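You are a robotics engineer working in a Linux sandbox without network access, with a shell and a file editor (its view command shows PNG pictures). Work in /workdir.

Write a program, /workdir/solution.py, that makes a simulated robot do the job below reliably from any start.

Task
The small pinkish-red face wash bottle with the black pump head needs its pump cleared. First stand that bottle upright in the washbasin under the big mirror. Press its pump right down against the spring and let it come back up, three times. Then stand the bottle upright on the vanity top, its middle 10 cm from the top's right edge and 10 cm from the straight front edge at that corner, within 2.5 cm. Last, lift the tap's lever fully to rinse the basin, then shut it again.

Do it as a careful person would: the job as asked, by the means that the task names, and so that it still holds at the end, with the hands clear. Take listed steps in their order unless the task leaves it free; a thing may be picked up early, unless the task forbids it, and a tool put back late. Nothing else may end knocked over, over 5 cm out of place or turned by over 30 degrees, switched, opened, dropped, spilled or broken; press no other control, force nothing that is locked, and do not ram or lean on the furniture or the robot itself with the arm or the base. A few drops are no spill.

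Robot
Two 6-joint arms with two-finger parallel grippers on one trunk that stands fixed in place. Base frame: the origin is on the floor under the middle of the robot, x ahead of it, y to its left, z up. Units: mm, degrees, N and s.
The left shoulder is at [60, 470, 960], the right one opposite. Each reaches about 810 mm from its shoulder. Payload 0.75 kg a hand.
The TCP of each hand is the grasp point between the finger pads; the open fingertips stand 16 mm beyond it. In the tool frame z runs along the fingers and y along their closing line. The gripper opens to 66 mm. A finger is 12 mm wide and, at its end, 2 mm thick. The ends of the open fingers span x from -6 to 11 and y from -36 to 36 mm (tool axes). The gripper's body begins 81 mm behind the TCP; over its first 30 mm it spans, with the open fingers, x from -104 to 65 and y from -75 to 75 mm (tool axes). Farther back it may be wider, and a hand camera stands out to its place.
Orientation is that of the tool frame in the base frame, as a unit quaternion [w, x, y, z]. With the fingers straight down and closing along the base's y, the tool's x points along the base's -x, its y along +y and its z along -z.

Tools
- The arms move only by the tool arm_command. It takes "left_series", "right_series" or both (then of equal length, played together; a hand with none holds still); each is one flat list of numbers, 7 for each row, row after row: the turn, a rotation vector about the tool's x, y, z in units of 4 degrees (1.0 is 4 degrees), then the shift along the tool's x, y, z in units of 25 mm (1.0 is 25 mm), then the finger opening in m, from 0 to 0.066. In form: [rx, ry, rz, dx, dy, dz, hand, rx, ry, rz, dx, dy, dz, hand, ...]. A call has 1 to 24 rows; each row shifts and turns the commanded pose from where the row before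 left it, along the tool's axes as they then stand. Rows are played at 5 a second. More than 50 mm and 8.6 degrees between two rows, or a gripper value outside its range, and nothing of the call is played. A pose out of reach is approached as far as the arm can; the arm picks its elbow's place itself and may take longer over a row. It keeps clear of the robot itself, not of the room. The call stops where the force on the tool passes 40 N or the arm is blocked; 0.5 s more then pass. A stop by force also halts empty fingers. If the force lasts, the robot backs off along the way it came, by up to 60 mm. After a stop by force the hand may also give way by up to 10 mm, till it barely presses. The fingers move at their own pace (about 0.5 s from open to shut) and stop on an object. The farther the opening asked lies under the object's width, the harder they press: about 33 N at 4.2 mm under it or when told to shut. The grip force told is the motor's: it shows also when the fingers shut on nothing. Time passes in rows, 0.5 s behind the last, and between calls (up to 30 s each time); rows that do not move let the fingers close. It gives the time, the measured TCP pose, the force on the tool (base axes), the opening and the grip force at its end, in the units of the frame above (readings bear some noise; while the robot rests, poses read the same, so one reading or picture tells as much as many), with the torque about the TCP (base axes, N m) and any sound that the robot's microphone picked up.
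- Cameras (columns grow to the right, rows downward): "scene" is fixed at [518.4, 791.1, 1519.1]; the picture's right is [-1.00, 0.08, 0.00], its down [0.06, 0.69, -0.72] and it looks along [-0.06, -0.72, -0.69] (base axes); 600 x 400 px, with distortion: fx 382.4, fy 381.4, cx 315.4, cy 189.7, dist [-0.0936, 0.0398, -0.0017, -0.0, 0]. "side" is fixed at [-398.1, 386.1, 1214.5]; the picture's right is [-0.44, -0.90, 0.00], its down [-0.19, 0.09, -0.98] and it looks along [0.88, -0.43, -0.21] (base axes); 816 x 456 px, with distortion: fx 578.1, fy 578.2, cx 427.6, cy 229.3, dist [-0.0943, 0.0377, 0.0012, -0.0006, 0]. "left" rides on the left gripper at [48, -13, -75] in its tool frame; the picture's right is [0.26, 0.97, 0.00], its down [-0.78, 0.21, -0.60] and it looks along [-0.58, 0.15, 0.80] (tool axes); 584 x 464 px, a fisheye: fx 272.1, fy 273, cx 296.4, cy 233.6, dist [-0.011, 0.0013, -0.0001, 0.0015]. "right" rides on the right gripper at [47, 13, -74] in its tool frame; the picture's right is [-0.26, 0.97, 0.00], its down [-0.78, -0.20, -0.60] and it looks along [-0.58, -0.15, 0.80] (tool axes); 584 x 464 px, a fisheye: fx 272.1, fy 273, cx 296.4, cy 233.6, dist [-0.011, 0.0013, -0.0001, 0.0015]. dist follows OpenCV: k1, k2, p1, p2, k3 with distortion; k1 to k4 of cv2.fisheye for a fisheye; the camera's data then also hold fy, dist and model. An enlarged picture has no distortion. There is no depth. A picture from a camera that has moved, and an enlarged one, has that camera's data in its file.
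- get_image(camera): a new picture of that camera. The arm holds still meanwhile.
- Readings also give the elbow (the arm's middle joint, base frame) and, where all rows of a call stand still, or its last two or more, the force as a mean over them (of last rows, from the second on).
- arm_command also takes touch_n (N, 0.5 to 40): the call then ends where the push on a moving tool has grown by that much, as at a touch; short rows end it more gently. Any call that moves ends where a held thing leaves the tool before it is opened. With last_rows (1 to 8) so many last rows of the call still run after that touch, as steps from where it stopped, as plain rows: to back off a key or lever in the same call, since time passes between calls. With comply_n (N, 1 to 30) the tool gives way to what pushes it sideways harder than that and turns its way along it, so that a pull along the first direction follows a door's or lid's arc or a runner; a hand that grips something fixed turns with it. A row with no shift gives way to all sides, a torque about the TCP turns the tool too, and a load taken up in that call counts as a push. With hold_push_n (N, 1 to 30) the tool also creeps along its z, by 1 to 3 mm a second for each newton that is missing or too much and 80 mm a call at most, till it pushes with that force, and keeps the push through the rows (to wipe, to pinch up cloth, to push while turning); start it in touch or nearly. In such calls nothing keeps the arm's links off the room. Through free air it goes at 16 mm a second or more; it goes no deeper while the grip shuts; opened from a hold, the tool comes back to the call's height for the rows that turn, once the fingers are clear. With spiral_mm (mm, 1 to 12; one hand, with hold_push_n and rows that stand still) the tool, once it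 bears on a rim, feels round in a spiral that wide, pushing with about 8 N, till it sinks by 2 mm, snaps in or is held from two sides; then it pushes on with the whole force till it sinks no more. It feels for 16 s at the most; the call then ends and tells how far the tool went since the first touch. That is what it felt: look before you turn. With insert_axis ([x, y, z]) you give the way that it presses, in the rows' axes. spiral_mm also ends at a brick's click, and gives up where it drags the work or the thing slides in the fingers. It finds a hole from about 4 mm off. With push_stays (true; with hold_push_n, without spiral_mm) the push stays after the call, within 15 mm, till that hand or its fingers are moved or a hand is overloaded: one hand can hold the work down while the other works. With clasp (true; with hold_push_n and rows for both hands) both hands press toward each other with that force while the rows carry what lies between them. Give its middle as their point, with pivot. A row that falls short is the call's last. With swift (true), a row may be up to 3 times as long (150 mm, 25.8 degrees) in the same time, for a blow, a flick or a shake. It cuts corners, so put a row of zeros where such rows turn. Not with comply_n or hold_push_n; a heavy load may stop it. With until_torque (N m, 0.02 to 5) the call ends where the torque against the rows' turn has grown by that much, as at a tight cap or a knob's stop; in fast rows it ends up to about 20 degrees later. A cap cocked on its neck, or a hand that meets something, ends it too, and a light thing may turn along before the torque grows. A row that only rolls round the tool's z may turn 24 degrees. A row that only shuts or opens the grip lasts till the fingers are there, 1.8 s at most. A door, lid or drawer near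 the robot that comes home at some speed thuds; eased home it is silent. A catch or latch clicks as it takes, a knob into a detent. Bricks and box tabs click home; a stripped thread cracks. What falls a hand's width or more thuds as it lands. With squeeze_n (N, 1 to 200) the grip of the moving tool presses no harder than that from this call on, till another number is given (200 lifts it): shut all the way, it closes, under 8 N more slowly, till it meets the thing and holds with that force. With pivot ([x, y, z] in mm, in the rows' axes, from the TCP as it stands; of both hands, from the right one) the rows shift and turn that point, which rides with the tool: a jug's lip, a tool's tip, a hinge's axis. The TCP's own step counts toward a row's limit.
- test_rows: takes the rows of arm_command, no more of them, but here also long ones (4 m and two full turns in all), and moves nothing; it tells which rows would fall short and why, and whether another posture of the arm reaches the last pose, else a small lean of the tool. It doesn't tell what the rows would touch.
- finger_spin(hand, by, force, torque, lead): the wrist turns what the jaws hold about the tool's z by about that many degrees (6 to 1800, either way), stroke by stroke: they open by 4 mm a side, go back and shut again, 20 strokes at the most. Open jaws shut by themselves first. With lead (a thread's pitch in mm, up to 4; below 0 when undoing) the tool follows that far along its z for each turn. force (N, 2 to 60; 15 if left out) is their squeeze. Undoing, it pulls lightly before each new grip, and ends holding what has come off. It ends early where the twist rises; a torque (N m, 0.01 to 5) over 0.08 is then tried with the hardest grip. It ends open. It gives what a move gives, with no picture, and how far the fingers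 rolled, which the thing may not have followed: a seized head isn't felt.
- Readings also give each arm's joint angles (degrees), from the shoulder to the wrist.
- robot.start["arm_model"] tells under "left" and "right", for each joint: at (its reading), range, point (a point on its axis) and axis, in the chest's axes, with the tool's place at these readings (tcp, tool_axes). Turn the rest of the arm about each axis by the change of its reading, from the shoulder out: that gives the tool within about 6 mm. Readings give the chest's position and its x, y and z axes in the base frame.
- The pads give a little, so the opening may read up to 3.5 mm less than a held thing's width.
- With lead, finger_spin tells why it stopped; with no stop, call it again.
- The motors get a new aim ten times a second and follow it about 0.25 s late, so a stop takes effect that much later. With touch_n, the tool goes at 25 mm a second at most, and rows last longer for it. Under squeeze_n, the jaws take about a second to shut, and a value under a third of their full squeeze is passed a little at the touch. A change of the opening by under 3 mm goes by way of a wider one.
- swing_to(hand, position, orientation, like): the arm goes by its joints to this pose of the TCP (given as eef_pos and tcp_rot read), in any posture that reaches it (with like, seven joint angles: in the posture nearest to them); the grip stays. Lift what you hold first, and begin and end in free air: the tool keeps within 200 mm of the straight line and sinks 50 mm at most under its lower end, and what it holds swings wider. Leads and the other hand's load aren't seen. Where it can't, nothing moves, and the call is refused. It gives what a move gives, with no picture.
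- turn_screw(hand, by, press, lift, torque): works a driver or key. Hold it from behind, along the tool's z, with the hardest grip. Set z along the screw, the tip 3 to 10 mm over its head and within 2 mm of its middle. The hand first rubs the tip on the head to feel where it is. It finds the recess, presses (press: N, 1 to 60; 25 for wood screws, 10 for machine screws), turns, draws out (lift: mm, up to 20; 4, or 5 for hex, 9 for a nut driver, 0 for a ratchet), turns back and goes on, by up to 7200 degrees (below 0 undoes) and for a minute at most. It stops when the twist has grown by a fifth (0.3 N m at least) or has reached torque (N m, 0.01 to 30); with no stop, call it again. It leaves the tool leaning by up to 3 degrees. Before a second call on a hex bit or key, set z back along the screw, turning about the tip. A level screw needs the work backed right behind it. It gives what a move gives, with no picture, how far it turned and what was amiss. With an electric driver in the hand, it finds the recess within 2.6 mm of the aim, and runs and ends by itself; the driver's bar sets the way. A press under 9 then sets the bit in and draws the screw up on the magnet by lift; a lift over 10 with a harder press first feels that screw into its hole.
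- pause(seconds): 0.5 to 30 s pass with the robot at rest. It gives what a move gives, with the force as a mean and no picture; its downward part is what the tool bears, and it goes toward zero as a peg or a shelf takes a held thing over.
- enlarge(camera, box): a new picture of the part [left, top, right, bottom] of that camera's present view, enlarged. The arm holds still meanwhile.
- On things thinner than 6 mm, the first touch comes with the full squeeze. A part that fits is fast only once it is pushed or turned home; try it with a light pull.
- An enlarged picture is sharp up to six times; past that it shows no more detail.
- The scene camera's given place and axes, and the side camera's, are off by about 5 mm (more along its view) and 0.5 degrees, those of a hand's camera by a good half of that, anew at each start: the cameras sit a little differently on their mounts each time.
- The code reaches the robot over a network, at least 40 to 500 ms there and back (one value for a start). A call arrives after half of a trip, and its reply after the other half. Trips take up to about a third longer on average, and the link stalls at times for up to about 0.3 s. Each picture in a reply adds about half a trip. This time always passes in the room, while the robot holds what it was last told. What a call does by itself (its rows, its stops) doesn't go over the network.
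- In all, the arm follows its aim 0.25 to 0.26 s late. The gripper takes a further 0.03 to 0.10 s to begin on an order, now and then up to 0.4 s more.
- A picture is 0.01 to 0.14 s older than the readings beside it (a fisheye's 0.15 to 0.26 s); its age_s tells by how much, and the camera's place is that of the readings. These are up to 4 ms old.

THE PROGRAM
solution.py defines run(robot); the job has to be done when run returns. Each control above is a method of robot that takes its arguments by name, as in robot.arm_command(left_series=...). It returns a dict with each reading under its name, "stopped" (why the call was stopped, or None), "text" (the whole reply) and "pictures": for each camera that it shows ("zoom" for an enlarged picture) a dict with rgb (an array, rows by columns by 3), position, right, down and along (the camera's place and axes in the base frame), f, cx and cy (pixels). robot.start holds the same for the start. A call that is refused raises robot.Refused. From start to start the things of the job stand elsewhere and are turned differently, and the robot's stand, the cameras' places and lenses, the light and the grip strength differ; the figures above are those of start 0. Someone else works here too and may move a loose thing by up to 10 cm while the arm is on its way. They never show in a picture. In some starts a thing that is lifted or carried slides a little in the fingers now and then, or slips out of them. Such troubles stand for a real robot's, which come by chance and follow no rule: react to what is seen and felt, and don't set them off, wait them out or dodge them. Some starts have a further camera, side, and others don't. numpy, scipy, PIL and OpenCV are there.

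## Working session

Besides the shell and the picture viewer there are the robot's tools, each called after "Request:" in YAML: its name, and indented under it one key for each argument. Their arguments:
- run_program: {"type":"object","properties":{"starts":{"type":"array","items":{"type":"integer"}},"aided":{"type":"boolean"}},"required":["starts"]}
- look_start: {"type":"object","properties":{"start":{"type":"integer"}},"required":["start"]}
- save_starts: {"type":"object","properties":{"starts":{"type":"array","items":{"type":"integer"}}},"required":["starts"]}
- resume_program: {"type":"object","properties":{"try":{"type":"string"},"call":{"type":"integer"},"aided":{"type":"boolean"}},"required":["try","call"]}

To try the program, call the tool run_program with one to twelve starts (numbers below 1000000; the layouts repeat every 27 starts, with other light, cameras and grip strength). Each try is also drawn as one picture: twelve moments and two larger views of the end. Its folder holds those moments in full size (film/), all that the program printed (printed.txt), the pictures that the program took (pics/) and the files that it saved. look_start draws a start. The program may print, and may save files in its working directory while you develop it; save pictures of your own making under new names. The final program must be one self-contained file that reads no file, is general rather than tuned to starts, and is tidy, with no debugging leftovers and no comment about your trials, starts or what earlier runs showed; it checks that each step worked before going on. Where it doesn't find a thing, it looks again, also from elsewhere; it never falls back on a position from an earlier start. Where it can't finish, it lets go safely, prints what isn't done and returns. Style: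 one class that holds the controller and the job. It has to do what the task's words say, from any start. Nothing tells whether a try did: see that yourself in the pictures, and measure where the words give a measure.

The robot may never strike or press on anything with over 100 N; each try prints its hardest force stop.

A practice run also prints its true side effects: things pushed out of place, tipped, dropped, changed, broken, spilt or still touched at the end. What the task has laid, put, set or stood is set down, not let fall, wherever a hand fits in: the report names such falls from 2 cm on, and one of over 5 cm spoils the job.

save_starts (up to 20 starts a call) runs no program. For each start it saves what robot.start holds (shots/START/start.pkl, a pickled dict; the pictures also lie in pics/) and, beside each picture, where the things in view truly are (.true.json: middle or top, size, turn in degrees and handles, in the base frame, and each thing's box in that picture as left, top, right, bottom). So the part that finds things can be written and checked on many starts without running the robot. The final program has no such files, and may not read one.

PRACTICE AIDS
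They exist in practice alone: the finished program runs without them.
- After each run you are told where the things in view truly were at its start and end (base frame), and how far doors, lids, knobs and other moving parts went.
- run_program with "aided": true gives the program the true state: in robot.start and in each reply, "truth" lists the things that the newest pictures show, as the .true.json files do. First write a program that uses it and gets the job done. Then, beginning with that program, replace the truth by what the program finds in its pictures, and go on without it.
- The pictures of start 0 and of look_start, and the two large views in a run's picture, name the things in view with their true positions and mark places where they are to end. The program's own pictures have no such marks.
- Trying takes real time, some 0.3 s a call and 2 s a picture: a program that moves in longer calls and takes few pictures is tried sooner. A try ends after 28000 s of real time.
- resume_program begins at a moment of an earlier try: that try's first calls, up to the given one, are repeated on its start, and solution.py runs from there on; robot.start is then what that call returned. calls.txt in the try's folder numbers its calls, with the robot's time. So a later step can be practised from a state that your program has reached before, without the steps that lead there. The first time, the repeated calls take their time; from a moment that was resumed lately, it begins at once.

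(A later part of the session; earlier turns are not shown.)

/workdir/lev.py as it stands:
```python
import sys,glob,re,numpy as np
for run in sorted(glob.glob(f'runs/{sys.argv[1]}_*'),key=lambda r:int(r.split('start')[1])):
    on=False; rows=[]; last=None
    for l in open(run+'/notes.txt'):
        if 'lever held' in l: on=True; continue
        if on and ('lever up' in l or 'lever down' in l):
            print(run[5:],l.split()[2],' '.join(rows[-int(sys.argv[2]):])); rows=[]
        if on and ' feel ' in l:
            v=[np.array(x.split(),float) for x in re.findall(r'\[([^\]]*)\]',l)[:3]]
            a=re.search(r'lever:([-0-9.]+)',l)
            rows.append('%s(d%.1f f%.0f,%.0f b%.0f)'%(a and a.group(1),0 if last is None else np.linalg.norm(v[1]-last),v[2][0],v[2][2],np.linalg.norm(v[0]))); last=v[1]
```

Request:
run_program:
  starts: [14,15,16,17,18,19,20,21,22,23]
  aided: true

```text
start 14: the program ran to its end; ended at 272 s after 187 calls; force stops 0; side effects: none; picture: runs/010_start14/film.png
truly, at the start (base frame, mm): face wash bottle middle [534.0, 19.0, 898.0], turned 100.0 degrees; washbasin top [488.0, 345.0, 722.0], turned -90.0 degrees; face wash bottle pump middle [541.0, 20.0, 992.0], slid to -0.0 (shut 0.0, open 13.0); vanity right top top [500.0, -50.0, 830.0], turned -90.0 degrees; washbasin tap lever middle [677.0, 348.0, 937.0], turned to -0.0 degrees (shut 0.0, open 28.0); deodorant can cap middle [524.0, -498.0, 961.0], turned -80.0 degrees; sun spray bottle cap middle [518.0, -588.0, 946.0], turned -90.0 degrees; lotion bottle pump middle [567.0, -376.0, 993.0], slid to -0.0 (shut 0.0, open 13.0); deodorant can cap middle [518.0, -412.0, 856.0], turned -90.0 degrees; deodorant can middle [524.0, -498.0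, 863.0], turned -80.0 degrees; hairspray can cap middle [622.0, -500.0, 951.0], turned -90.0 degrees; sun spray bottle middle [518.0, -588.0, 856.0], turned -90.0 degrees; lotion bottle pump middle [666.0, -368.0, 1033.0], slid to -0.0 (shut 0.0, open 13.0); dry shampoo can cap middle [678.0, -555.0, 991.0], turned -90.0 degrees; lotion bottle middle [574.0, -378.0, 866.0], turned -105.0 degrees; deodorant can middle [518.0, -412.0, 811.0], turned -90.0 degrees
truly, at the end (base frame, mm): face wash bottle middle [479.0, -61.0, 898.0], turned 94.0 degrees; washbasin top [488.0, 345.0, 722.0], turned -90.0 degrees; face wash bottle pump middle [486.0, -61.0, 992.0], slid to -0.0 (shut 0.0, open 13.0); vanity right top top [500.0, -50.0, 830.0], turned -90.0 degrees; washbasin tap lever middle [677.0, 348.0, 937.0], turned to -0.0 degrees (shut 0.0, open 28.0); deodorant can cap middle [524.0, -498.0, 961.0], turned -80.0 degrees; sun spray bottle cap middle [518.0, -588.0, 946.0], turned -90.0 degrees; lotion bottle pump middle [567.0, -376.0, 993.0], slid to -0.0 (shut 0.0, open 13.0); deodorant can cap middle [518.0, -412.0, 856.0], turned -90.0 degrees; deodorant can middle [524.0, -498.0, 863.0], turned -80.0 degrees; hairspray can cap middle [622.0, -500.0, 951.0], turned -90.0 degrees; sun spray bottle middle [518.0, -588.0, 856.0], turned -90.0 degrees; lotion bottle pump middle [666.0, -368.0, 1033.0], slid to -0.0 (shut 0.0, open 13.0); dry shampoo can cap middle [678.0, -555.0, 991.0], turned -90.0 degrees; lotion bottle middle [574.0, -378.0, 866.0], turned -105.0 degrees; hair claw jaw middle [678.0, 417.0, 856.0], turned to -0.0 degrees (shut 0.0, open 50.0)
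truly, parts that move: face wash bottle pump slides from 0 (shut) to 13 (open) mm: -0 at the start, -0 to 13 on the way, -0 at the end; washbasin tap lever turns from 0 (shut) to 28 (open) degrees: -0 at the start, -0 to 28 on the way, -0 at the end; lotion bottle pump slides from 0 (shut) to 13 (open) mm: -0 at the start, -0 to -0 on the way, -0 at the end; hair claw jaw turns from 0 (shut) to 50 (open) degrees: -0 at the start, -0 to -0 on the way, -0 at the end; hand lotion bottle pump slides from 0 (shut) to 13 (open) mm: -0 at the start, -0 to -0 on the way, -0 at the end; micellar water bottle pump slides from 0 (shut) to 13 (open) mm: -0 at the start, -0 to -0 on the way, -0 at the end; mouth rinse bottle flip lid turns from 0 (shut) to 150 (open) degrees: -0 at the start, -0 to -0 on the way, -0 at the end

start 15: the program ran to its end; ended at 286 s after 197 calls; force stops 0; side effects: none; picture: runs/010_start15/film.png
truly, at the start (base frame, mm): face wash bottle middle [531.0, 19.0, 898.0], turned 162.0 degrees; washbasin top [488.0, 345.0, 722.0], turned -90.0 degrees; face wash bottle pump middle [533.0, 25.0, 992.0], slid to -0.0 (shut 0.0, open 13.0); vanity right top top [500.0, -50.0, 830.0], turned -90.0 degrees; washbasin tap lever middle [677.0, 348.0, 937.0], turned to -0.0 degrees (shut 0.0, open 28.0); deodorant can cap middle [524.0, -498.0, 961.0], turned -80.0 degrees; sun spray bottle cap middle [518.0, -588.0, 946.0], turned -90.0 degrees; lotion bottle pump middle [567.0, -376.0, 993.0], slid to -0.0 (shut 0.0, open 13.0); deodorant can cap middle [518.0, -412.0, 856.0], turned -90.0 degrees; deodorant can middle [524.0, -498.0, 863.0], turned -80.0 degrees; hairspray can cap middle [622.0, -500.0, 951.0], turned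 -90.0 degrees; sun spray bottle middle [518.0, -588.0, 856.0], turned -90.0 degrees; lotion bottle pump middle [666.0, -368.0, 1033.0], slid to -0.0 (shut 0.0, open 13.0); dry shampoo can cap middle [678.0, -555.0, 991.0], turned -90.0 degrees; lotion bottle middle [574.0, -378.0, 866.0], turned -105.0 degrees; deodorant can middle [518.0, -412.0, 811.0], turned -90.0 degrees
truly, at the end (base frame, mm): face wash bottle middle [477.0, -63.0, 898.0], turned 143.0 degrees; washbasin top [488.0, 345.0, 722.0], turned -90.0 degrees; face wash bottle pump middle [481.0, -57.0, 992.0], slid to -0.0 (shut 0.0, open 13.0); vanity right top top [500.0, -50.0, 830.0], turned -90.0 degrees; washbasin tap lever middle [677.0, 348.0, 937.0], turned to -0.0 degrees (shut 0.0, open 28.0); deodorant can cap middle [524.0, -498.0, 961.0], turned -80.0 degrees; sun spray bottle cap middle [518.0, -588.0, 946.0], turned -90.0 degrees; lotion bottle pump middle [567.0, -376.0, 993.0], slid to -0.0 (shut 0.0, open 13.0); deodorant can cap middle [518.0, -412.0, 856.0], turned -90.0 degrees; deodorant can middle [524.0, -498.0, 863.0], turned -80.0 degrees; hairspray can cap middle [622.0, -500.0, 951.0], turned -90.0 degrees; sun spray bottle middle [518.0, -588.0, 856.0], turned -90.0 degrees; lotion bottle pump middle [666.0, -368.0, 1033.0], slid to -0.0 (shut 0.0, open 13.0); dry shampoo can cap middle [678.0, -555.0, 991.0], turned -90.0 degrees; hair claw jaw middle [678.0, 417.0, 856.0], turned to -0.0 degrees (shut 0.0, open 50.0); lotion bottle middle [574.0, -378.0, 866.0], turned -105.0 degrees
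truly, parts that move: face wash bottle pump slides from 0 (shut) to 13 (open) mm: -0 at the start, -0 to 13 on the way, -0 at the end; washbasin tap lever turns from 0 (shut) to 28 (open) degrees: -0 at the start, -0 to 28 on the way, -0 at the end; lotion bottle pump slides from 0 (shut) to 13 (open) mm: -0 at the start, -0 to -0 on the way, -0 at the end; hair claw jaw turns from 0 (shut) to 50 (open) degrees: -0 at the start, -0 to -0 on the way, -0 at the end; hand lotion bottle pump slides from 0 (shut) to 13 (open) mm: -0 at the start, -0 to -0 on the way, -0 at the end; micellar water bottle pump slides from 0 (shut) to 13 (open) mm: -0 at the start, -0 to -0 on the way, -0 at the end; mouth rinse bottle flip lid turns from 0 (shut) to 150 (open) degrees: -0 at the start, -0 to -0 on the way, -0 at the end; hand soap bottle pump slides from 0 (shut) to 13 (open) mm: -0 at the start, -0 to -0 on the way, -0 at the end

start 16: the program ran to its end; ended at 265 s after 193 calls; force stops 0; side effects: none; picture: runs/010_start16/film.png
truly, at the start (base frame, mm): face wash bottle middle [530.0, -69.0, 898.0], turned 2.0 degrees; washbasin top [488.0, 245.0, 722.0], turned -90.0 degrees; face wash bottle pump middle [530.0, -76.0, 992.0], slid to -0.0 (shut 0.0, open 13.0); vanity right top top [500.0, -150.0, 830.0], turned -90.0 degrees; washbasin tap lever middle [677.0, 248.0, 937.0], turned to -0.0 degrees (shut 0.0, open 28.0); lotion bottle pump middle [567.0, -476.0, 993.0], slid to -0.0 (shut 0.0, open 13.0); deodorant can cap middle [524.0, -598.0, 961.0], turned -80.0 degrees; sun spray bottle cap middle [518.0, -688.0, 946.0], turned -90.0 degrees; deodorant can cap middle [518.0, -512.0, 856.0], turned -90.0 degrees; lotion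 bottle pump middle [666.0, -468.0, 1033.0], slid to -0.0 (shut 0.0, open 13.0); deodorant can middle [524.0, -598.0, 863.0], turned -80.0 degrees; hairspray can cap middle [622.0, -600.0, 951.0], turned -90.0 degrees; lotion bottle middle [574.0, -478.0, 866.0], turned -105.0 degrees; deodorant can middle [518.0, -512.0, 811.0], turned -90.0 degrees; sun spray bottle middle [518.0, -688.0, 856.0], turned -90.0 degrees; dry shampoo can cap middle [678.0, -655.0, 991.0], turned -90.0 degrees
truly, at the end (base frame, mm): face wash bottle middle [474.0, -158.0, 898.0], turned 15.0 degrees; washbasin top [488.0, 245.0, 722.0], turned -90.0 degrees; face wash bottle pump middle [476.0, -165.0, 992.0], slid to -0.0 (shut 0.0, open 13.0); vanity right top top [500.0, -150.0, 830.0], turned -90.0 degrees; washbasin tap lever middle [677.0, 248.0, 937.0], turned to -0.0 degrees (shut 0.0, open 28.0); lotion bottle pump middle [567.0, -476.0, 993.0], slid to -0.0 (shut 0.0, open 13.0); deodorant can cap middle [524.0, -598.0, 961.0], turned -80.0 degrees; sun spray bottle cap middle [518.0, -688.0, 946.0], turned -90.0 degrees; deodorant can cap middle [518.0, -512.0, 856.0], turned -90.0 degrees; hand lotion bottle pump middle [695.0, 502.0, 1029.0], slid to -0.0 (shut 0.0, open 13.0); lotion bottle pump middle [666.0, -468.0, 1033.0], slid to -0.0 (shut 0.0, open 13.0); deodorant can middle [524.0, -598.0, 863.0], turned -80.0 degrees; hairspray can cap middle [622.0, -600.0, 951.0], turned -90.0 degrees; hair claw jaw middle [678.0, 317.0, 856.0], turned to -0.0 degrees (shut 0.0, open 50.0); micellar water bottle pump middle [689.0, 563.0, 1036.0], slid to -0.0 (shut 0.0, open 13.0); lotion bottle middle [574.0, -478.0, 866.0], turned -105.0 degrees
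truly, parts that move: face wash bottle pump slides from 0 (shut) to 13 (open) mm: -0 at the start, -0 to 13 on the way, -0 at the end; washbasin tap lever turns from 0 (shut) to 28 (open) degrees: -0 at the start, -0 to 28 on the way, -0 at the end; lotion bottle pump slides from 0 (shut) to 13 (open) mm: -0 at the start, -0 to -0 on the way, -0 at the end; hand lotion bottle pump slides from 0 (shut) to 13 (open) mm: -0 at the start, -0 to -0 on the way, -0 at the end; hair claw jaw turns from 0 (shut) to 50 (open) degrees: -0 at the start, -0 to -0 on the way, -0 at the end; micellar water bottle pump slides from 0 (shut) to 13 (open) mm: -0 at the start, -0 to -0 on the way, -0 at the end; hand soap bottle pump slides from 0 (shut) to 13 (open) mm: -0 at the start, -0 to -0 on the way, -0 at the end; mouth rinse bottle flip lid turns from 0 (shut) to 150 (open) degrees: -0 at the start, -0 to -0 on the way, -0 at the end

start 17: the program ran to its end; ended at 294 s after 190 calls; force stops 0; side effects: none; picture: runs/010_start17/film.png
truly, at the start (base frame, mm): face wash bottle middle [530.0, 9.0, 898.0], turned -25.0 degrees; washbasin top [488.0, 345.0, 722.0], turned -90.0 degrees; face wash bottle pump middle [527.0, 3.0, 992.0], slid to -0.0 (shut 0.0, open 13.0); vanity right top top [500.0, -50.0, 830.0], turned -90.0 degrees; washbasin tap lever middle [677.0, 348.0, 937.0], turned to -0.0 degrees (shut 0.0, open 28.0); deodorant can cap middle [524.0, -498.0, 961.0], turned -80.0 degrees; sun spray bottle cap middle [518.0, -588.0, 946.0], turned -90.0 degrees; lotion bottle pump middle [567.0, -376.0, 993.0], slid to -0.0 (shut 0.0, open 13.0); deodorant can cap middle [518.0, -412.0, 856.0], turned -90.0 degrees; deodorant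 can middle [524.0, -498.0, 863.0], turned -80.0 degrees; hairspray can cap middle [622.0, -500.0, 951.0], turned -90.0 degrees; sun spray bottle middle [518.0, -588.0, 856.0], turned -90.0 degrees; lotion bottle pump middle [666.0, -368.0, 1033.0], slid to -0.0 (shut 0.0, open 13.0); dry shampoo can cap middle [678.0, -555.0, 991.0], turned -90.0 degrees; lotion bottle middle [574.0, -378.0, 866.0], turned -105.0 degrees; deodorant can middle [518.0, -412.0, 811.0], turned -90.0 degrees
truly, at the end (base frame, mm): face wash bottle middle [478.0, -60.0, 898.0], turned -31.0 degrees; washbasin top [488.0, 345.0, 722.0], turned -90.0 degrees; face wash bottle pump middle [475.0, -65.0, 992.0], slid to -0.0 (shut 0.0, open 13.0); vanity right top top [500.0, -50.0, 830.0], turned -90.0 degrees; washbasin tap lever middle [677.0, 348.0, 937.0], turned to -0.0 degrees (shut 0.0, open 28.0); deodorant can cap middle [524.0, -498.0, 961.0], turned -80.0 degrees; sun spray bottle cap middle [518.0, -588.0, 946.0], turned -90.0 degrees; lotion bottle pump middle [567.0, -376.0, 993.0], slid to -0.0 (shut 0.0, open 13.0); deodorant can cap middle [518.0, -412.0, 856.0], turned -90.0 degrees; deodorant can middle [524.0, -498.0, 863.0], turned -80.0 degrees; hairspray can cap middle [622.0, -500.0, 951.0], turned -90.0 degrees; sun spray bottle middle [518.0, -588.0, 856.0], turned -90.0 degrees; lotion bottle pump middle [666.0, -368.0, 1033.0], slid to -0.0 (shut 0.0, open 13.0); dry shampoo can cap middle [678.0, -555.0, 991.0], turned -90.0 degrees; lotion bottle middle [574.0, -378.0, 866.0], turned -105.0 degrees; deodorant can middle [518.0, -412.0, 811.0], turned -90.0 degrees
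truly, parts that move: face wash bottle pump slides from 0 (shut) to 13 (open) mm: -0 at the start, -0 to 13 on the way, -0 at the end; washbasin tap lever turns from 0 (shut) to 28 (open) degrees: -0 at the start, -0 to 28 on the way, -0 at the end; lotion bottle pump slides from 0 (shut) to 13 (open) mm: -0 at the start, -0 to -0 on the way, -0 at the end; hair claw jaw turns from 0 (shut) to 50 (open) degrees: -0 at the start, -0 to -0 on the way, -0 at the end; hand lotion bottle pump slides from 0 (shut) to 13 (open) mm: -0 at the start, -0 to -0 on the way, -0 at the end; micellar water bottle pump slides from 0 (shut) to 13 (open) mm: -0 at the start, -0 to -0 on the way, -0 at the end; mouth rinse bottle flip lid turns from 0 (shut) to 150 (open) degrees: -0 at the start, -0 to -0 on the way, -0 at the end; hand soap bottle pump slides from 0 (shut) to 13 (open) mm: -0 at the start, -0 to -0 on the way, -0 at the end

start 18: the program ran to its end; ended at 308 s after 185 calls; force stops 0; side effects: none; picture: runs/010_start18/film.png
truly, at the start (base frame, mm): face wash bottle middle [533.0, 12.0, 898.0], turned -161.0 degrees; washbasin top [488.0, 345.0, 722.0], turned -90.0 degrees; face wash bottle pump middle [531.0, 18.0, 992.0], slid to -0.0 (shut 0.0, open 13.0); vanity right top top [500.0, -50.0, 830.0], turned -90.0 degrees; washbasin tap lever middle [677.0, 348.0, 937.0], turned to -0.0 degrees (shut 0.0, open 28.0); deodorant can cap middle [524.0, -498.0, 961.0], turned -80.0 degrees; sun spray bottle cap middle [518.0, -588.0, 946.0], turned -90.0 degrees; lotion bottle pump middle [567.0, -376.0, 993.0], slid to -0.0 (shut 0.0, open 13.0); deodorant can cap middle [518.0, -412.0, 856.0], turned -90.0 degrees; deodorant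 can middle [524.0, -498.0, 863.0], turned -80.0 degrees; hairspray can cap middle [622.0, -500.0, 951.0], turned -90.0 degrees; sun spray bottle middle [518.0, -588.0, 856.0], turned -90.0 degrees; lotion bottle pump middle [666.0, -368.0, 1033.0], slid to -0.0 (shut 0.0, open 13.0); dry shampoo can cap middle [678.0, -555.0, 991.0], turned -90.0 degrees; lotion bottle middle [574.0, -378.0, 866.0], turned -105.0 degrees; deodorant can middle [518.0, -412.0, 811.0], turned -90.0 degrees
truly, at the end (base frame, mm): face wash bottle middle [477.0, -61.0, 898.0], turned -170.0 degrees; washbasin top [488.0, 345.0, 722.0], turned -90.0 degrees; face wash bottle pump middle [476.0, -54.0, 992.0], slid to -0.0 (shut 0.0, open 13.0); vanity right top top [500.0, -50.0, 830.0], turned -90.0 degrees; washbasin tap lever middle [677.0, 348.0, 937.0], turned to 0.0 degrees (shut 0.0, open 28.0); deodorant can cap middle [524.0, -498.0, 961.0], turned -80.0 degrees; sun spray bottle cap middle [518.0, -588.0, 946.0], turned -90.0 degrees; lotion bottle pump middle [567.0, -376.0, 993.0], slid to -0.0 (shut 0.0, open 13.0); deodorant can cap middle [518.0, -412.0, 856.0], turned -90.0 degrees; deodorant can middle [524.0, -498.0, 863.0], turned -80.0 degrees; hairspray can cap middle [622.0, -500.0, 951.0], turned -90.0 degrees; sun spray bottle middle [518.0, -588.0, 856.0], turned -90.0 degrees; lotion bottle pump middle [666.0, -368.0, 1033.0], slid to -0.0 (shut 0.0, open 13.0); dry shampoo can cap middle [678.0, -555.0, 991.0], turned -90.0 degrees; lotion bottle middle [574.0, -378.0, 866.0], turned -105.0 degrees; deodorant can middle [518.0, -412.0, 811.0], turned -90.0 degrees
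truly, parts that move: face wash bottle pump slides from 0 (shut) to 13 (open) mm: -0 at the start, -0 to 13 on the way, -0 at the end; washbasin tap lever turns from 0 (shut) to 28 (open) degrees: -0 at the start, -0 to 28 on the way, 0 at the end; lotion bottle pump slides from 0 (shut) to 13 (open) mm: -0 at the start, -0 to -0 on the way, -0 at the end; hair claw jaw turns from 0 (shut) to 50 (open) degrees: -0 at the start, -0 to -0 on the way, -0 at the end; hand lotion bottle pump slides from 0 (shut) to 13 (open) mm: -0 at the start, -0 to -0 on the way, -0 at the end; micellar water bottle pump slides from 0 (shut) to 13 (open) mm: -0 at the start, -0 to -0 on the way, -0 at the end; mouth rinse bottle flip lid turns from 0 (shut) to 150 (open) degrees: -0 at the start, -0 to -0 on the way, -0 at the end; hand soap bottle pump slides from 0 (shut) to 13 (open) mm: -0 at the start, -0 to -0 on the way, -0 at the end

start 19: the program ran to its end; ended at 302 s after 195 calls; force stops 0; side effects: none; picture: runs/010_start19/film.png
truly, at the start (base frame, mm): face wash bottle middle [531.0, -40.0, 898.0], turned 179.0 degrees; washbasin top [488.0, 295.0, 722.0], turned -90.0 degrees; face wash bottle pump middle [531.0, -33.0, 992.0], slid to -0.0 (shut 0.0, open 13.0); vanity right top top [500.0, -100.0, 830.0], turned -90.0 degrees; washbasin tap lever middle [677.0, 298.0, 937.0], turned to -0.0 degrees (shut 0.0, open 28.0); deodorant can cap middle [524.0, -548.0, 961.0], turned -80.0 degrees; lotion bottle pump middle [567.0, -426.0, 993.0], slid to -0.0 (shut 0.0, open 13.0); sun spray bottle cap middle [518.0, -638.0, 946.0], turned -90.0 degrees; deodorant can cap middle [518.0, -462.0, 856.0], turned -90.0 degrees; deodorant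 can middle [524.0, -548.0, 863.0], turned -80.0 degrees; hairspray can cap middle [622.0, -550.0, 951.0], turned -90.0 degrees; lotion bottle pump middle [666.0, -418.0, 1033.0], slid to -0.0 (shut 0.0, open 13.0); lotion bottle middle [574.0, -428.0, 866.0], turned -105.0 degrees; sun spray bottle middle [518.0, -638.0, 856.0], turned -90.0 degrees; deodorant can middle [518.0, -462.0, 811.0], turned -90.0 degrees; dry shampoo can cap middle [678.0, -605.0, 991.0], turned -90.0 degrees
truly, at the end (base frame, mm): face wash bottle middle [475.0, -112.0, 898.0], turned 171.0 degrees; washbasin top [488.0, 295.0, 722.0], turned -90.0 degrees; face wash bottle pump middle [477.0, -105.0, 992.0], slid to -0.0 (shut 0.0, open 13.0); vanity right top top [500.0, -100.0, 830.0], turned -90.0 degrees; washbasin tap lever middle [677.0, 298.0, 937.0], turned to -0.0 degrees (shut 0.0, open 28.0); deodorant can cap middle [524.0, -548.0, 961.0], turned -80.0 degrees; lotion bottle pump middle [567.0, -426.0, 993.0], slid to -0.0 (shut 0.0, open 13.0); sun spray bottle cap middle [518.0, -638.0, 946.0], turned -90.0 degrees; deodorant can cap middle [518.0, -462.0, 856.0], turned -90.0 degrees; deodorant can middle [524.0, -548.0, 863.0], turned -80.0 degrees; hairspray can cap middle [622.0, -550.0, 951.0], turned -90.0 degrees; lotion bottle pump middle [666.0, -418.0, 1033.0], slid to -0.0 (shut 0.0, open 13.0); lotion bottle middle [574.0, -428.0, 866.0], turned -105.0 degrees; deodorant can middle [518.0, -462.0, 811.0], turned -90.0 degrees; sun spray bottle middle [518.0, -638.0, 856.0], turned -90.0 degrees; hair claw jaw middle [678.0, 367.0, 856.0], turned to -0.0 degrees (shut 0.0, open 50.0)
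truly, parts that move: face wash bottle pump slides from 0 (shut) to 13 (open) mm: -0 at the start, -0 to 13 on the way, -0 at the end; washbasin tap lever turns from 0 (shut) to 28 (open) degrees: -0 at the start, -0 to 28 on the way, -0 at the end; lotion bottle pump slides from 0 (shut) to 13 (open) mm: -0 at the start, -0 to -0 on the way, -0 at the end; hair claw jaw turns from 0 (shut) to 50 (open) degrees: -0 at the start, -0 to -0 on the way, -0 at the end; hand lotion bottle pump slides from 0 (shut) to 13 (open) mm: -0 at the start, -0 to -0 on the way, -0 at the end; micellar water bottle pump slides from 0 (shut) to 13 (open) mm: -0 at the start, -0 to -0 on the way, -0 at the end; mouth rinse bottle flip lid turns from 0 (shut) to 150 (open) degrees: -0 at the start, -0 to -0 on the way, -0 at the end

start 20: the program ran to its end; ended at 292 s after 195 calls; force stops 1, the hardest at 40 N; side effects: none; picture: runs/010_start20/film.png
truly, at the start (base frame, mm): face wash bottle middle [534.0, 3.0, 898.0], turned 167.0 degrees; washbasin top [488.0, 345.0, 722.0], turned -90.0 degrees; face wash bottle pump middle [536.0, 10.0, 992.0], slid to -0.0 (shut 0.0, open 13.0); vanity right top top [500.0, -50.0, 830.0], turned -90.0 degrees; washbasin tap lever middle [677.0, 348.0, 937.0], turned to -0.0 degrees (shut 0.0, open 28.0); deodorant can cap middle [524.0, -498.0, 961.0], turned -80.0 degrees; sun spray bottle cap middle [518.0, -588.0, 946.0], turned -90.0 degrees; lotion bottle pump middle [567.0, -376.0, 993.0], slid to -0.0 (shut 0.0, open 13.0); deodorant can cap middle [518.0, -412.0, 856.0], turned -90.0 degrees; deodorant can middle [524.0, -498.0, 863.0], turned -80.0 degrees; hairspray can cap middle [622.0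, -500.0, 951.0], turned -90.0 degrees; sun spray bottle middle [518.0, -588.0, 856.0], turned -90.0 degrees; lotion bottle pump middle [666.0, -368.0, 1033.0], slid to -0.0 (shut 0.0, open 13.0); dry shampoo can cap middle [678.0, -555.0, 991.0], turned -90.0 degrees; lotion bottle middle [574.0, -378.0, 866.0], turned -105.0 degrees; deodorant can middle [518.0, -412.0, 811.0], turned -90.0 degrees
truly, at the end (base frame, mm): face wash bottle middle [475.0, -63.0, 898.0], turned 153.0 degrees; washbasin top [488.0, 345.0, 722.0], turned -90.0 degrees; face wash bottle pump middle [478.0, -57.0, 992.0], slid to -0.0 (shut 0.0, open 13.0); vanity right top top [500.0, -50.0, 830.0], turned -90.0 degrees; washbasin tap lever middle [677.0, 348.0, 937.0], turned to 0.3 degrees (shut 0.0, open 28.0); deodorant can cap middle [524.0, -498.0, 961.0], turned -80.0 degrees; sun spray bottle cap middle [518.0, -588.0, 946.0], turned -90.0 degrees; lotion bottle pump middle [567.0, -376.0, 993.0], slid to -0.0 (shut 0.0, open 13.0); deodorant can cap middle [518.0, -412.0, 856.0], turned -90.0 degrees; deodorant can middle [524.0, -498.0, 863.0], turned -80.0 degrees; hairspray can cap middle [622.0, -500.0, 951.0], turned -90.0 degrees; sun spray bottle middle [518.0, -588.0, 856.0], turned -90.0 degrees; lotion bottle pump middle [666.0, -368.0, 1033.0], slid to -0.0 (shut 0.0, open 13.0); lotion bottle middle [574.0, -378.0, 866.0], turned -105.0 degrees; dry shampoo can cap middle [678.0, -555.0, 991.0], turned -90.0 degrees; deodorant can middle [518.0, -412.0, 811.0], turned -90.0 degrees
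truly, parts that move: face wash bottle pump slides from 0 (shut) to 13 (open) mm: -0 at the start, -0 to 13 on the way, -0 at the end; washbasin tap lever turns from 0 (shut) to 28 (open) degrees: -0 at the start, -0 to 28 on the way, 0.3 at the end; lotion bottle pump slides from 0 (shut) to 13 (open) mm: -0 at the start, -0 to -0 on the way, -0 at the end; hair claw jaw turns from 0 (shut) to 50 (open) degrees: -0 at the start, -0 to -0 on the way, -0 at the end; hand lotion bottle pump slides from 0 (shut) to 13 (open) mm: -0 at the start, -0 to -0 on the way, -0 at the end; micellar water bottle pump slides from 0 (shut) to 13 (open) mm: -0 at the start, -0 to -0 on the way, -0 at the end; mouth rinse bottle flip lid turns from 0 (shut) to 150 (open) degrees: -0 at the start, -0 to -0 on the way, -0 at the end

start 21: the program ran to its end; ended at 253 s after 192 calls; force stops 0; side effects: none; picture: runs/010_start21/film.png
truly, at the start (base frame, mm): face wash bottle middle [531.0, -97.0, 898.0], turned 92.0 degrees; washbasin top [488.0, 245.0, 722.0], turned -90.0 degrees; face wash bottle pump middle [538.0, -97.0, 992.0], slid to -0.0 (shut 0.0, open 13.0); vanity right top top [500.0, -150.0, 830.0], turned -90.0 degrees; washbasin tap lever middle [677.0, 248.0, 937.0], turned to -0.0 degrees (shut 0.0, open 28.0); lotion bottle pump middle [567.0, -476.0, 993.0], slid to -0.0 (shut 0.0, open 13.0); deodorant can cap middle [524.0, -598.0, 961.0], turned -80.0 degrees; deodorant can cap middle [518.0, -512.0, 856.0], turned -90.0 degrees; lotion bottle pump middle [666.0, -468.0, 1033.0], slid to -0.0 (shut 0.0, open 13.0); deodorant can middle [524.0, -598.0, 863.0], turned -80.0 degrees; hairspray can cap middle [622.0, -600.0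, 951.0], turned -90.0 degrees; lotion bottle middle [574.0, -478.0, 866.0], turned -105.0 degrees; deodorant can middle [518.0, -512.0, 811.0], turned -90.0 degrees; sun spray bottle middle [518.0, -688.0, 856.0], turned -90.0 degrees
truly, at the end (base frame, mm): face wash bottle middle [475.0, -158.0, 898.0], turned 97.0 degrees; washbasin top [488.0, 245.0, 722.0], turned -90.0 degrees; face wash bottle pump middle [482.0, -157.0, 992.0], slid to -0.0 (shut 0.0, open 13.0); vanity right top top [500.0, -150.0, 830.0], turned -90.0 degrees; washbasin tap lever middle [677.0, 248.0, 937.0], turned to 0.2 degrees (shut 0.0, open 28.0); lotion bottle pump middle [567.0, -476.0, 993.0], slid to -0.0 (shut 0.0, open 13.0); deodorant can cap middle [524.0, -598.0, 961.0], turned -80.0 degrees; deodorant can cap middle [518.0, -512.0, 856.0], turned -90.0 degrees; lotion bottle pump middle [666.0, -468.0, 1033.0], slid to -0.0 (shut 0.0, open 13.0); deodorant can middle [524.0, -598.0, 863.0], turned -80.0 degrees; hairspray can cap middle [622.0, -600.0, 951.0], turned -90.0 degrees; hand lotion bottle pump middle [695.0, 502.0, 1029.0], slid to -0.0 (shut 0.0, open 13.0); lotion bottle middle [574.0, -478.0, 866.0], turned -105.0 degrees; hair claw jaw middle [678.0, 317.0, 856.0], turned to -0.0 degrees (shut 0.0, open 50.0); deodorant can middle [518.0, -512.0, 811.0], turned -90.0 degrees; hair claw middle [696.0, 319.0, 858.0], turned -82.0 degrees
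truly, parts that move: face wash bottle pump slides from 0 (shut) to 13 (open) mm: -0 at the start, -0 to 13 on the way, -0 at the end; washbasin tap lever turns from 0 (shut) to 28 (open) degrees: -0 at the start, -0 to 28 on the way, 0.2 at the end; lotion bottle pump slides from 0 (shut) to 13 (open) mm: -0 at the start, -0 to -0 on the way, -0 at the end; hand lotion bottle pump slides from 0 (shut) to 13 (open) mm: -0 at the start, -0 to -0 on the way, -0 at the end; hair claw jaw turns from 0 (shut) to 50 (open) degrees: -0 at the start, -0 to -0 on the way, -0 at the end; micellar water bottle pump slides from 0 (shut) to 13 (open) mm: -0 at the start, -0 to -0 on the way, -0 at the end; hand soap bottle pump slides from 0 (shut) to 13 (open) mm: -0 at the start, -0 to -0 on the way, -0 at the end; mouth rinse bottle flip lid turns from 0 (shut) to 150 (open) degrees: -0 at the start, -0 to -0 on the way, -0 at the end

start 22: the program ran to its end; ended at 260 s after 185 calls; force stops 0; side effects: none; picture: runs/010_start22/film.png
truly, at the start (base frame, mm): face wash bottle middle [532.0, 28.0, 898.0], turned -96.0 degrees; washbasin top [488.0, 345.0, 722.0], turned -90.0 degrees; face wash bottle pump middle [525.0, 29.0, 992.0], slid to -0.0 (shut 0.0, open 13.0); vanity right top top [500.0, -50.0, 830.0], turned -90.0 degrees; washbasin tap lever middle [677.0, 348.0, 937.0], turned to -0.0 degrees (shut 0.0, open 28.0); deodorant can cap middle [524.0, -498.0, 961.0], turned -80.0 degrees; sun spray bottle cap middle [518.0, -588.0, 946.0], turned -90.0 degrees; lotion bottle pump middle [567.0, -376.0, 993.0], slid to -0.0 (shut 0.0, open 13.0); deodorant can cap middle [518.0, -412.0, 856.0], turned -90.0 degrees; deodorant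 can middle [524.0, -498.0, 863.0], turned -80.0 degrees; hairspray can cap middle [622.0, -500.0, 951.0], turned -90.0 degrees; lotion bottle pump middle [666.0, -368.0, 1033.0], slid to -0.0 (shut 0.0, open 13.0); sun spray bottle middle [518.0, -588.0, 856.0], turned -90.0 degrees; lotion bottle middle [574.0, -378.0, 866.0], turned -105.0 degrees; dry shampoo can cap middle [678.0, -555.0, 991.0], turned -90.0 degrees; deodorant can middle [518.0, -412.0, 811.0], turned -90.0 degrees
truly, at the end (base frame, mm): face wash bottle middle [477.0, -61.0, 898.0], turned -103.0 degrees; washbasin top [488.0, 345.0, 722.0], turned -90.0 degrees; face wash bottle pump middle [470.0, -59.0, 992.0], slid to -0.0 (shut 0.0, open 13.0); vanity right top top [500.0, -50.0, 830.0], turned -90.0 degrees; washbasin tap lever middle [677.0, 348.0, 937.0], turned to -0.0 degrees (shut 0.0, open 28.0); deodorant can cap middle [524.0, -498.0, 961.0], turned -80.0 degrees; sun spray bottle cap middle [518.0, -588.0, 946.0], turned -90.0 degrees; lotion bottle pump middle [567.0, -376.0, 993.0], slid to -0.0 (shut 0.0, open 13.0); deodorant can cap middle [518.0, -412.0, 856.0], turned -90.0 degrees; deodorant can middle [524.0, -498.0, 863.0], turned -80.0 degrees; hairspray can cap middle [622.0, -500.0, 951.0], turned -90.0 degrees; lotion bottle pump middle [666.0, -368.0, 1033.0], slid to -0.0 (shut 0.0, open 13.0); sun spray bottle middle [518.0, -588.0, 856.0], turned -90.0 degrees; lotion bottle middle [574.0, -378.0, 866.0], turned -105.0 degrees; dry shampoo can cap middle [678.0, -555.0, 991.0], turned -90.0 degrees; deodorant can middle [518.0, -412.0, 811.0], turned -90.0 degrees
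truly, parts that move: face wash bottle pump slides from 0 (shut) to 13 (open) mm: -0 at the start, -0 to 13 on the way, -0 at the end; washbasin tap lever turns from 0 (shut) to 28 (open) degrees: -0 at the start, -0 to 28 on the way, -0 at the end; lotion bottle pump slides from 0 (shut) to 13 (open) mm: -0 at the start, -0 to -0 on the way, -0 at the end; hair claw jaw turns from 0 (shut) to 50 (open) degrees: -0 at the start, -0 to -0 on the way, -0 at the end; hand lotion bottle pump slides from 0 (shut) to 13 (open) mm: -0 at the start, -0 to -0 on the way, -0 at the end; micellar water bottle pump slides from 0 (shut) to 13 (open) mm: -0 at the start, -0 to -0 on the way, -0 at the end; mouth rinse bottle flip lid turns from 0 (shut) to 150 (open) degrees: -0 at the start, -0 to -0 on the way, -0 at the end

start 23: the program ran to its end; ended at 277 s after 196 calls; force stops 1, the hardest at 40 N; side effects: none; picture: runs/010_start23/film.png
truly, at the start (base frame, mm): face wash bottle middle [582.0, -18.0, 898.0], turned -67.0 degrees; washbasin top [538.0, 295.0, 722.0], turned -90.0 degrees; face wash bottle pump middle [576.0, -21.0, 992.0], slid to -0.0 (shut 0.0, open 13.0); vanity right top top [550.0, -100.0, 830.0], turned -90.0 degrees; washbasin tap lever middle [727.0, 298.0, 937.0], turned to -0.0 degrees (shut 0.0, open 28.0); deodorant can cap middle [574.0, -548.0, 961.0], turned -80.0 degrees; lotion bottle pump middle [617.0, -426.0, 993.0], slid to -0.0 (shut 0.0, open 13.0); sun spray bottle cap middle [568.0, -638.0, 946.0], turned -90.0 degrees; deodorant can cap middle [568.0, -462.0, 856.0], turned -90.0 degrees; deodorant can middle [574.0, -548.0, 863.0], turned -80.0 degrees; hairspray can cap middle [672.0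, -550.0, 951.0], turned -90.0 degrees; lotion bottle pump middle [716.0, -418.0, 1033.0], slid to -0.0 (shut 0.0, open 13.0); sun spray bottle middle [568.0, -638.0, 856.0], turned -90.0 degrees; deodorant can middle [568.0, -462.0, 811.0], turned -90.0 degrees; lotion bottle middle [624.0, -428.0, 866.0], turned -105.0 degrees
truly, at the end (base frame, mm): face wash bottle middle [525.0, -114.0, 898.0], turned -62.0 degrees; washbasin top [538.0, 295.0, 722.0], turned -90.0 degrees; face wash bottle pump middle [519.0, -117.0, 992.0], slid to -0.0 (shut 0.0, open 13.0); vanity right top top [550.0, -100.0, 830.0], turned -90.0 degrees; washbasin tap lever middle [727.0, 298.0, 937.0], turned to -0.0 degrees (shut 0.0, open 28.0); deodorant can cap middle [574.0, -548.0, 961.0], turned -80.0 degrees; lotion bottle pump middle [617.0, -426.0, 993.0], slid to -0.0 (shut 0.0, open 13.0); sun spray bottle cap middle [568.0, -638.0, 946.0], turned -90.0 degrees; deodorant can cap middle [568.0, -462.0, 856.0], turned -90.0 degrees; deodorant can middle [574.0, -548.0, 863.0], turned -80.0 degrees; hairspray can cap middle [672.0, -550.0, 951.0], turned -90.0 degrees; lotion bottle pump middle [716.0, -418.0, 1033.0], slid to -0.0 (shut 0.0, open 13.0); sun spray bottle middle [568.0, -638.0, 856.0], turned -90.0 degrees; deodorant can middle [568.0, -462.0, 811.0], turned -90.0 degrees; hair claw jaw middle [728.0, 367.0, 856.0], turned to -0.0 degrees (shut 0.0, open 50.0); lotion bottle middle [624.0, -428.0, 866.0], turned -105.0 degrees
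truly, parts that move: face wash bottle pump slides from 0 (shut) to 13 (open) mm: -0 at the start, -0 to 13 on the way, -0 at the end; washbasin tap lever turns from 0 (shut) to 28 (open) degrees: -0 at the start, -0 to 28 on the way, -0 at the end; lotion bottle pump slides from 0 (shut) to 13 (open) mm: -0 at the start, -0 to -0 on the way, -0 at the end; hair claw jaw turns from 0 (shut) to 50 (open) degrees: -0 at the start, -0 to -0 on the way, -0 at the end; hand lotion bottle pump slides from 0 (shut) to 13 (open) mm: -0 at the start, -0 to -0 on the way, -0 at the end; micellar water bottle pump slides from 0 (shut) to 13 (open) mm: -0 at the start, -0 to -0 on the way, -0 at the end; mouth rinse bottle flip lid turns from 0 (shut) to 150 (open) degrees: -0 at the start, -0 to -0 on the way, -0 at the end; hand soap bottle pump slides from 0 (shut) to 13 (open) mm: -0 at the start, -0 to -0 on the way, -0 at the end
```

```bash
cd /workdir && python3 brief.py 010 && python3 lev.py 010 5
```

```text
010_start14 s.68 s.69 a.53 G48.2 h71/48.2/1.0 h70/48.2/0.9 h70/48.2/0.5 setT(0.3,t0) s.68 PT-12.6 PT-12.8 PT-12.5 s.68 s.66 a.48 G47.9 h69/47.9/1.1 h67/47.9/3.1 h67/47.9/0.9 setT(6.1,t3) s.7 upT25.26 downT-0.2 after-0.6
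010_start15 s.58 s.6 a.4 G48.6 h72/48.6/1.3 h72/48.6/0.0 h85/48.6/11. setT(-10.7,t12) s.58 s.57 PT-12.9 PT-13.1 PT-12.7 s.59 s.58 a.38 G47.9 h69/47.9/1.9 h67/47.9/1.5 h70/47.9/1.3 setT(4.9,t1) s.61 upT24.16 downT-1.43 after-0.1
010_start16 s.66 s.68 a.51 G48.3 h69/48.3/1.5 h70/48.3/2.4 h72/48.3/3.9 setT(-1.,t4) s.69 PT-11.3 PT-11.4 PT-11.3 s.68 s.68 a.43 G47.9 h69/47.9/2.2 h68/47.9/0.7 h69/47.9/2.0 setT(-0.1,t0) s.71 upT24.77 downT-0.02 after-0.1
010_start17 s.61 s.65 a.52 G48.9 h70/48.9/1.0 h71/48.9/1.2 h70/48.9/1.7 setT(-0.1,t0) s.64 PT-11.8 PT-12. PT-11.9 s.66 s.62 a.46 G48.6 h67/48.6/2.3 h67/48.6/1.0 h67/48.6/0.8 setT(3.3,t2) s.67 upT23.71 downT-1.62 after-0.2
010_start18 s.58 s.6 a.45 G48.7 h69/48.7/0.7 h70/48.7/1.3 h75/48.7/1.5 setT(-1.1,t0) s.56 PT-12.4 PT-12.7 PT-12.8 s.57 s.56 a.4 G48.7 h69/48.7/0.7 h69/48.7/0.8 h69/48.7/0.5 setT(2.,t1) s.6 upT24.68 downT-1.25 after0.2
010_start19 s.6 s.63 a.43 G48.8 h117/44.5/1.7 h123/41.3/17. h123/41.3/17. setT(-0.,t1) s.64 s.59 PT-13.3 PT-13. PT-13.1 s.63 s.58 a.41 G48.8 h72/48.8/0.2 h72/48.8/0.4 h72/48.8/1.0 setT(2.3,t0) s.67 upT25.56 downT-0.08 after0.1
010_start20 s.58 s.61 a.48 G48.6 h67/48.6/0.5 h68/48.6/0.2 h73/48.6/1.8 setT(-0.8,t0) s.64 PT-12.5 PT-12.6 PT-12.1 s.61 s.61 a.47 G48.6 h76/48.6/1.5 h80/48.6/0.6 h80/48.6/0.8 setT(1.1,t0) s.65 STOP168:force upT24.06 downT-1.49 after0.4
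010_start21 s.67 s.67 a.52 G48.6 h70/48.6/0.9 h70/48.6/0.4 h75/48.6/0.3 setT(-1.6,t0) s.67 PT-10.8 PT-11. PT-10.8 s.69 s.66 a.51 G48.6 h73/48.6/1.2 h73/48.6/1.0 h73/48.6/0.3 setT(-0.7,t1) s.69 upT24.97 downT-0.71 after0.3
010_start22 s.64 s.64 a.51 G48.5 h70/48.5/1.8 h70/48.5/1.0 h70/48.5/1.0 setT(-2.,t0) s.64 PT-12.4 PT-12.2 PT-12.5 s.62 s.62 a.43 G48.8 h71/48.8/0.7 h71/48.8/0.4 h70/48.8/0.8 setT(1.2,t0) s.65 upT24.48 downT-0.94 after-0.2
010_start23 s.68 s.68 a.51 G48.8 h70/48.8/2.3 h69/48.8/1.0 h69/48.8/2.8 setT(-1.4,t0) s.65 PT-12.4 PT-12.9 PT-12.7 s.66 s.62 a.45 G48.3 h68/48.3/2.3 h69/48.3/2.1 h67/48.3/1.2 setT(5.2,t1) s.69 STOP172:force upT24.81 downT-0.23 after0.3
010_start14 up 25.5(d0.9 f-22,-2 b5) 26.9(d2.0 f-21,-1 b5) 28.0(d1.8 f-21,-1 b5) 28.0(d0.2 f-27,-2 b6) 28.0(d0.2 f-31,-2 b8)
010_start14 down 1.9(d1.7 f4,8 b6) 0.0(d2.7 f4,7 b6) -0.0(d0.2 f5,9 b8) -0.0(d0.1 f6,12 b11) -0.0(d0.1 f6,11 b13)
010_start15 up 26.7(d1.1 f-22,-2 b4) 28.0(d1.9 f-25,-2 b4) 28.0(d0.5 f-2,-9 b5) 28.0(d0.5 f-28,-2 b7) 28.0(d0.0 f-33,-3 b8)
010_start15 down 2.2(d2.7 f5,7 b4) 0.9(d2.2 f3,8 b5) -0.0(d1.3 f-1,5 b6) -0.0(d0.1 f4,10 b8) -0.0(d0.2 f7,12 b11)
010_start16 up 26.1(d2.4 f-13,-14 b1) 28.0(d2.4 f-24,-2 b1) 28.0(d0.3 f-11,-10 b2) 28.0(d0.4 f-22,-16 b4) 28.0(d0.9 f-34,-4 b5)
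010_start16 down 2.5(d2.0 f7,6 b4) 0.7(d3.0 f7,5 b3) -0.0(d1.0 f8,9 b5) -0.0(d0.1 f6,10 b7) -0.0(d0.1 f8,12 b9)
010_start17 up 24.9(d1.1 f-23,-5 b4) 26.5(d2.3 f-23,-5 b3) 27.6(d1.7 f-23,-5 b3) 28.0(d0.6 f-19,-2 b4) 28.0(d0.2 f-30,-4 b6)
010_start17 down 1.1(d1.9 f12,5 b3) 0.0(d1.4 f11,4 b4) -0.0(d0.1 f6,7 b6) -0.0(d0.2 f12,7 b8) -0.0(d0.0 f14,10 b11)
010_start18 up 26.1(d1.6 f-22,-3 b5) 28.0(d2.8 f-23,-1 b4) 28.0(d0.3 f-26,-0 b6) 28.0(d0.2 f-28,1 b7) 28.0(d0.2 f-38,-1 b9)
010_start18 down 1.6(d1.7 f0,9 b6) 0.5(d2.2 f0,9 b6) -0.0(d0.8 f4,11 b8) -0.0(d0.1 f6,13 b10) -0.0(d0.1 f3,14 b12)
010_start19 up 26.4(d0.6 f-13,-15 b2) 26.9(d1.4 f-23,-1 b3) 28.0(d1.7 f-24,-2 b3) 28.0(d0.1 f-26,-4 b4) 28.0(d0.6 f-36,-3 b6)
010_start19 down 1.1(d2.0 f7,8 b1) -0.0(d1.8 f10,10 b1) -0.0(d0.1 f8,10 b3) -0.0(d0.1 f10,12 b6) -0.0(d0.1 f9,12 b8)
010_start20 up 27.5(d0.6 f4,-7 b2) 27.6(d0.4 f-10,-15 b3) 27.8(d0.4 f-16,-18 b4) 28.0(d1.3 f-35,-4 b5) 28.0(d0.1 f-2,3 b7)
010_start20 down 3.1(d1.0 f10,8 b10) 0.9(d3.2 f9,8 b10) -0.0(d1.2 f9,10 b11) -0.0(d0.2 f12,12 b13) -0.0(d0.0 f14,12 b16)
010_start21 up 23.8(d0.6 f-21,0 b5) 25.8(d2.9 f-10,5 b4) 26.7(d1.3 f-22,-2 b4) 28.0(d1.9 f-25,-2 b4) 28.0(d0.4 f-33,-3 b5)
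010_start21 down 1.4(d2.0 f-1,11 b10) 0.0(d2.0 f-1,10 b11) -0.0(d0.1 f-2,11 b13) -0.0(d0.1 f-3,13 b15) -0.0(d0.2 f-2,15 b18)
010_start22 up 23.5(d0.9 f-1,-8 b2) 24.6(d1.3 f-24,-3 b3) 25.3(d1.1 f-23,-4 b3) 27.8(d3.5 f-15,2 b2) 28.0(d0.7 f-29,-2 b3)
010_start22 down 1.7(d2.8 f2,8 b4) 0.5(d1.8 f3,8 b4) -0.0(d0.7 f5,11 b6) -0.0(d0.3 f5,12 b8) -0.0(d0.1 f7,14 b11)
010_start23 up 25.4(d0.4 f-25,-4 b6) 26.4(d1.3 f-28,-5 b7) 28.0(d2.5 f-32,-5 b6) 28.0(d0.3 f-22,1 b7) 28.0(d0.2 f-10,-1 b9)
010_start23 down 5.1(d3.8 f30,-6 b7) 0.2(d7.1 f18,2 b2) -0.0(d0.6 f14,4 b4) -0.0(d0.2 f14,6 b7) -0.0(d0.1 f12,8 b9)
```

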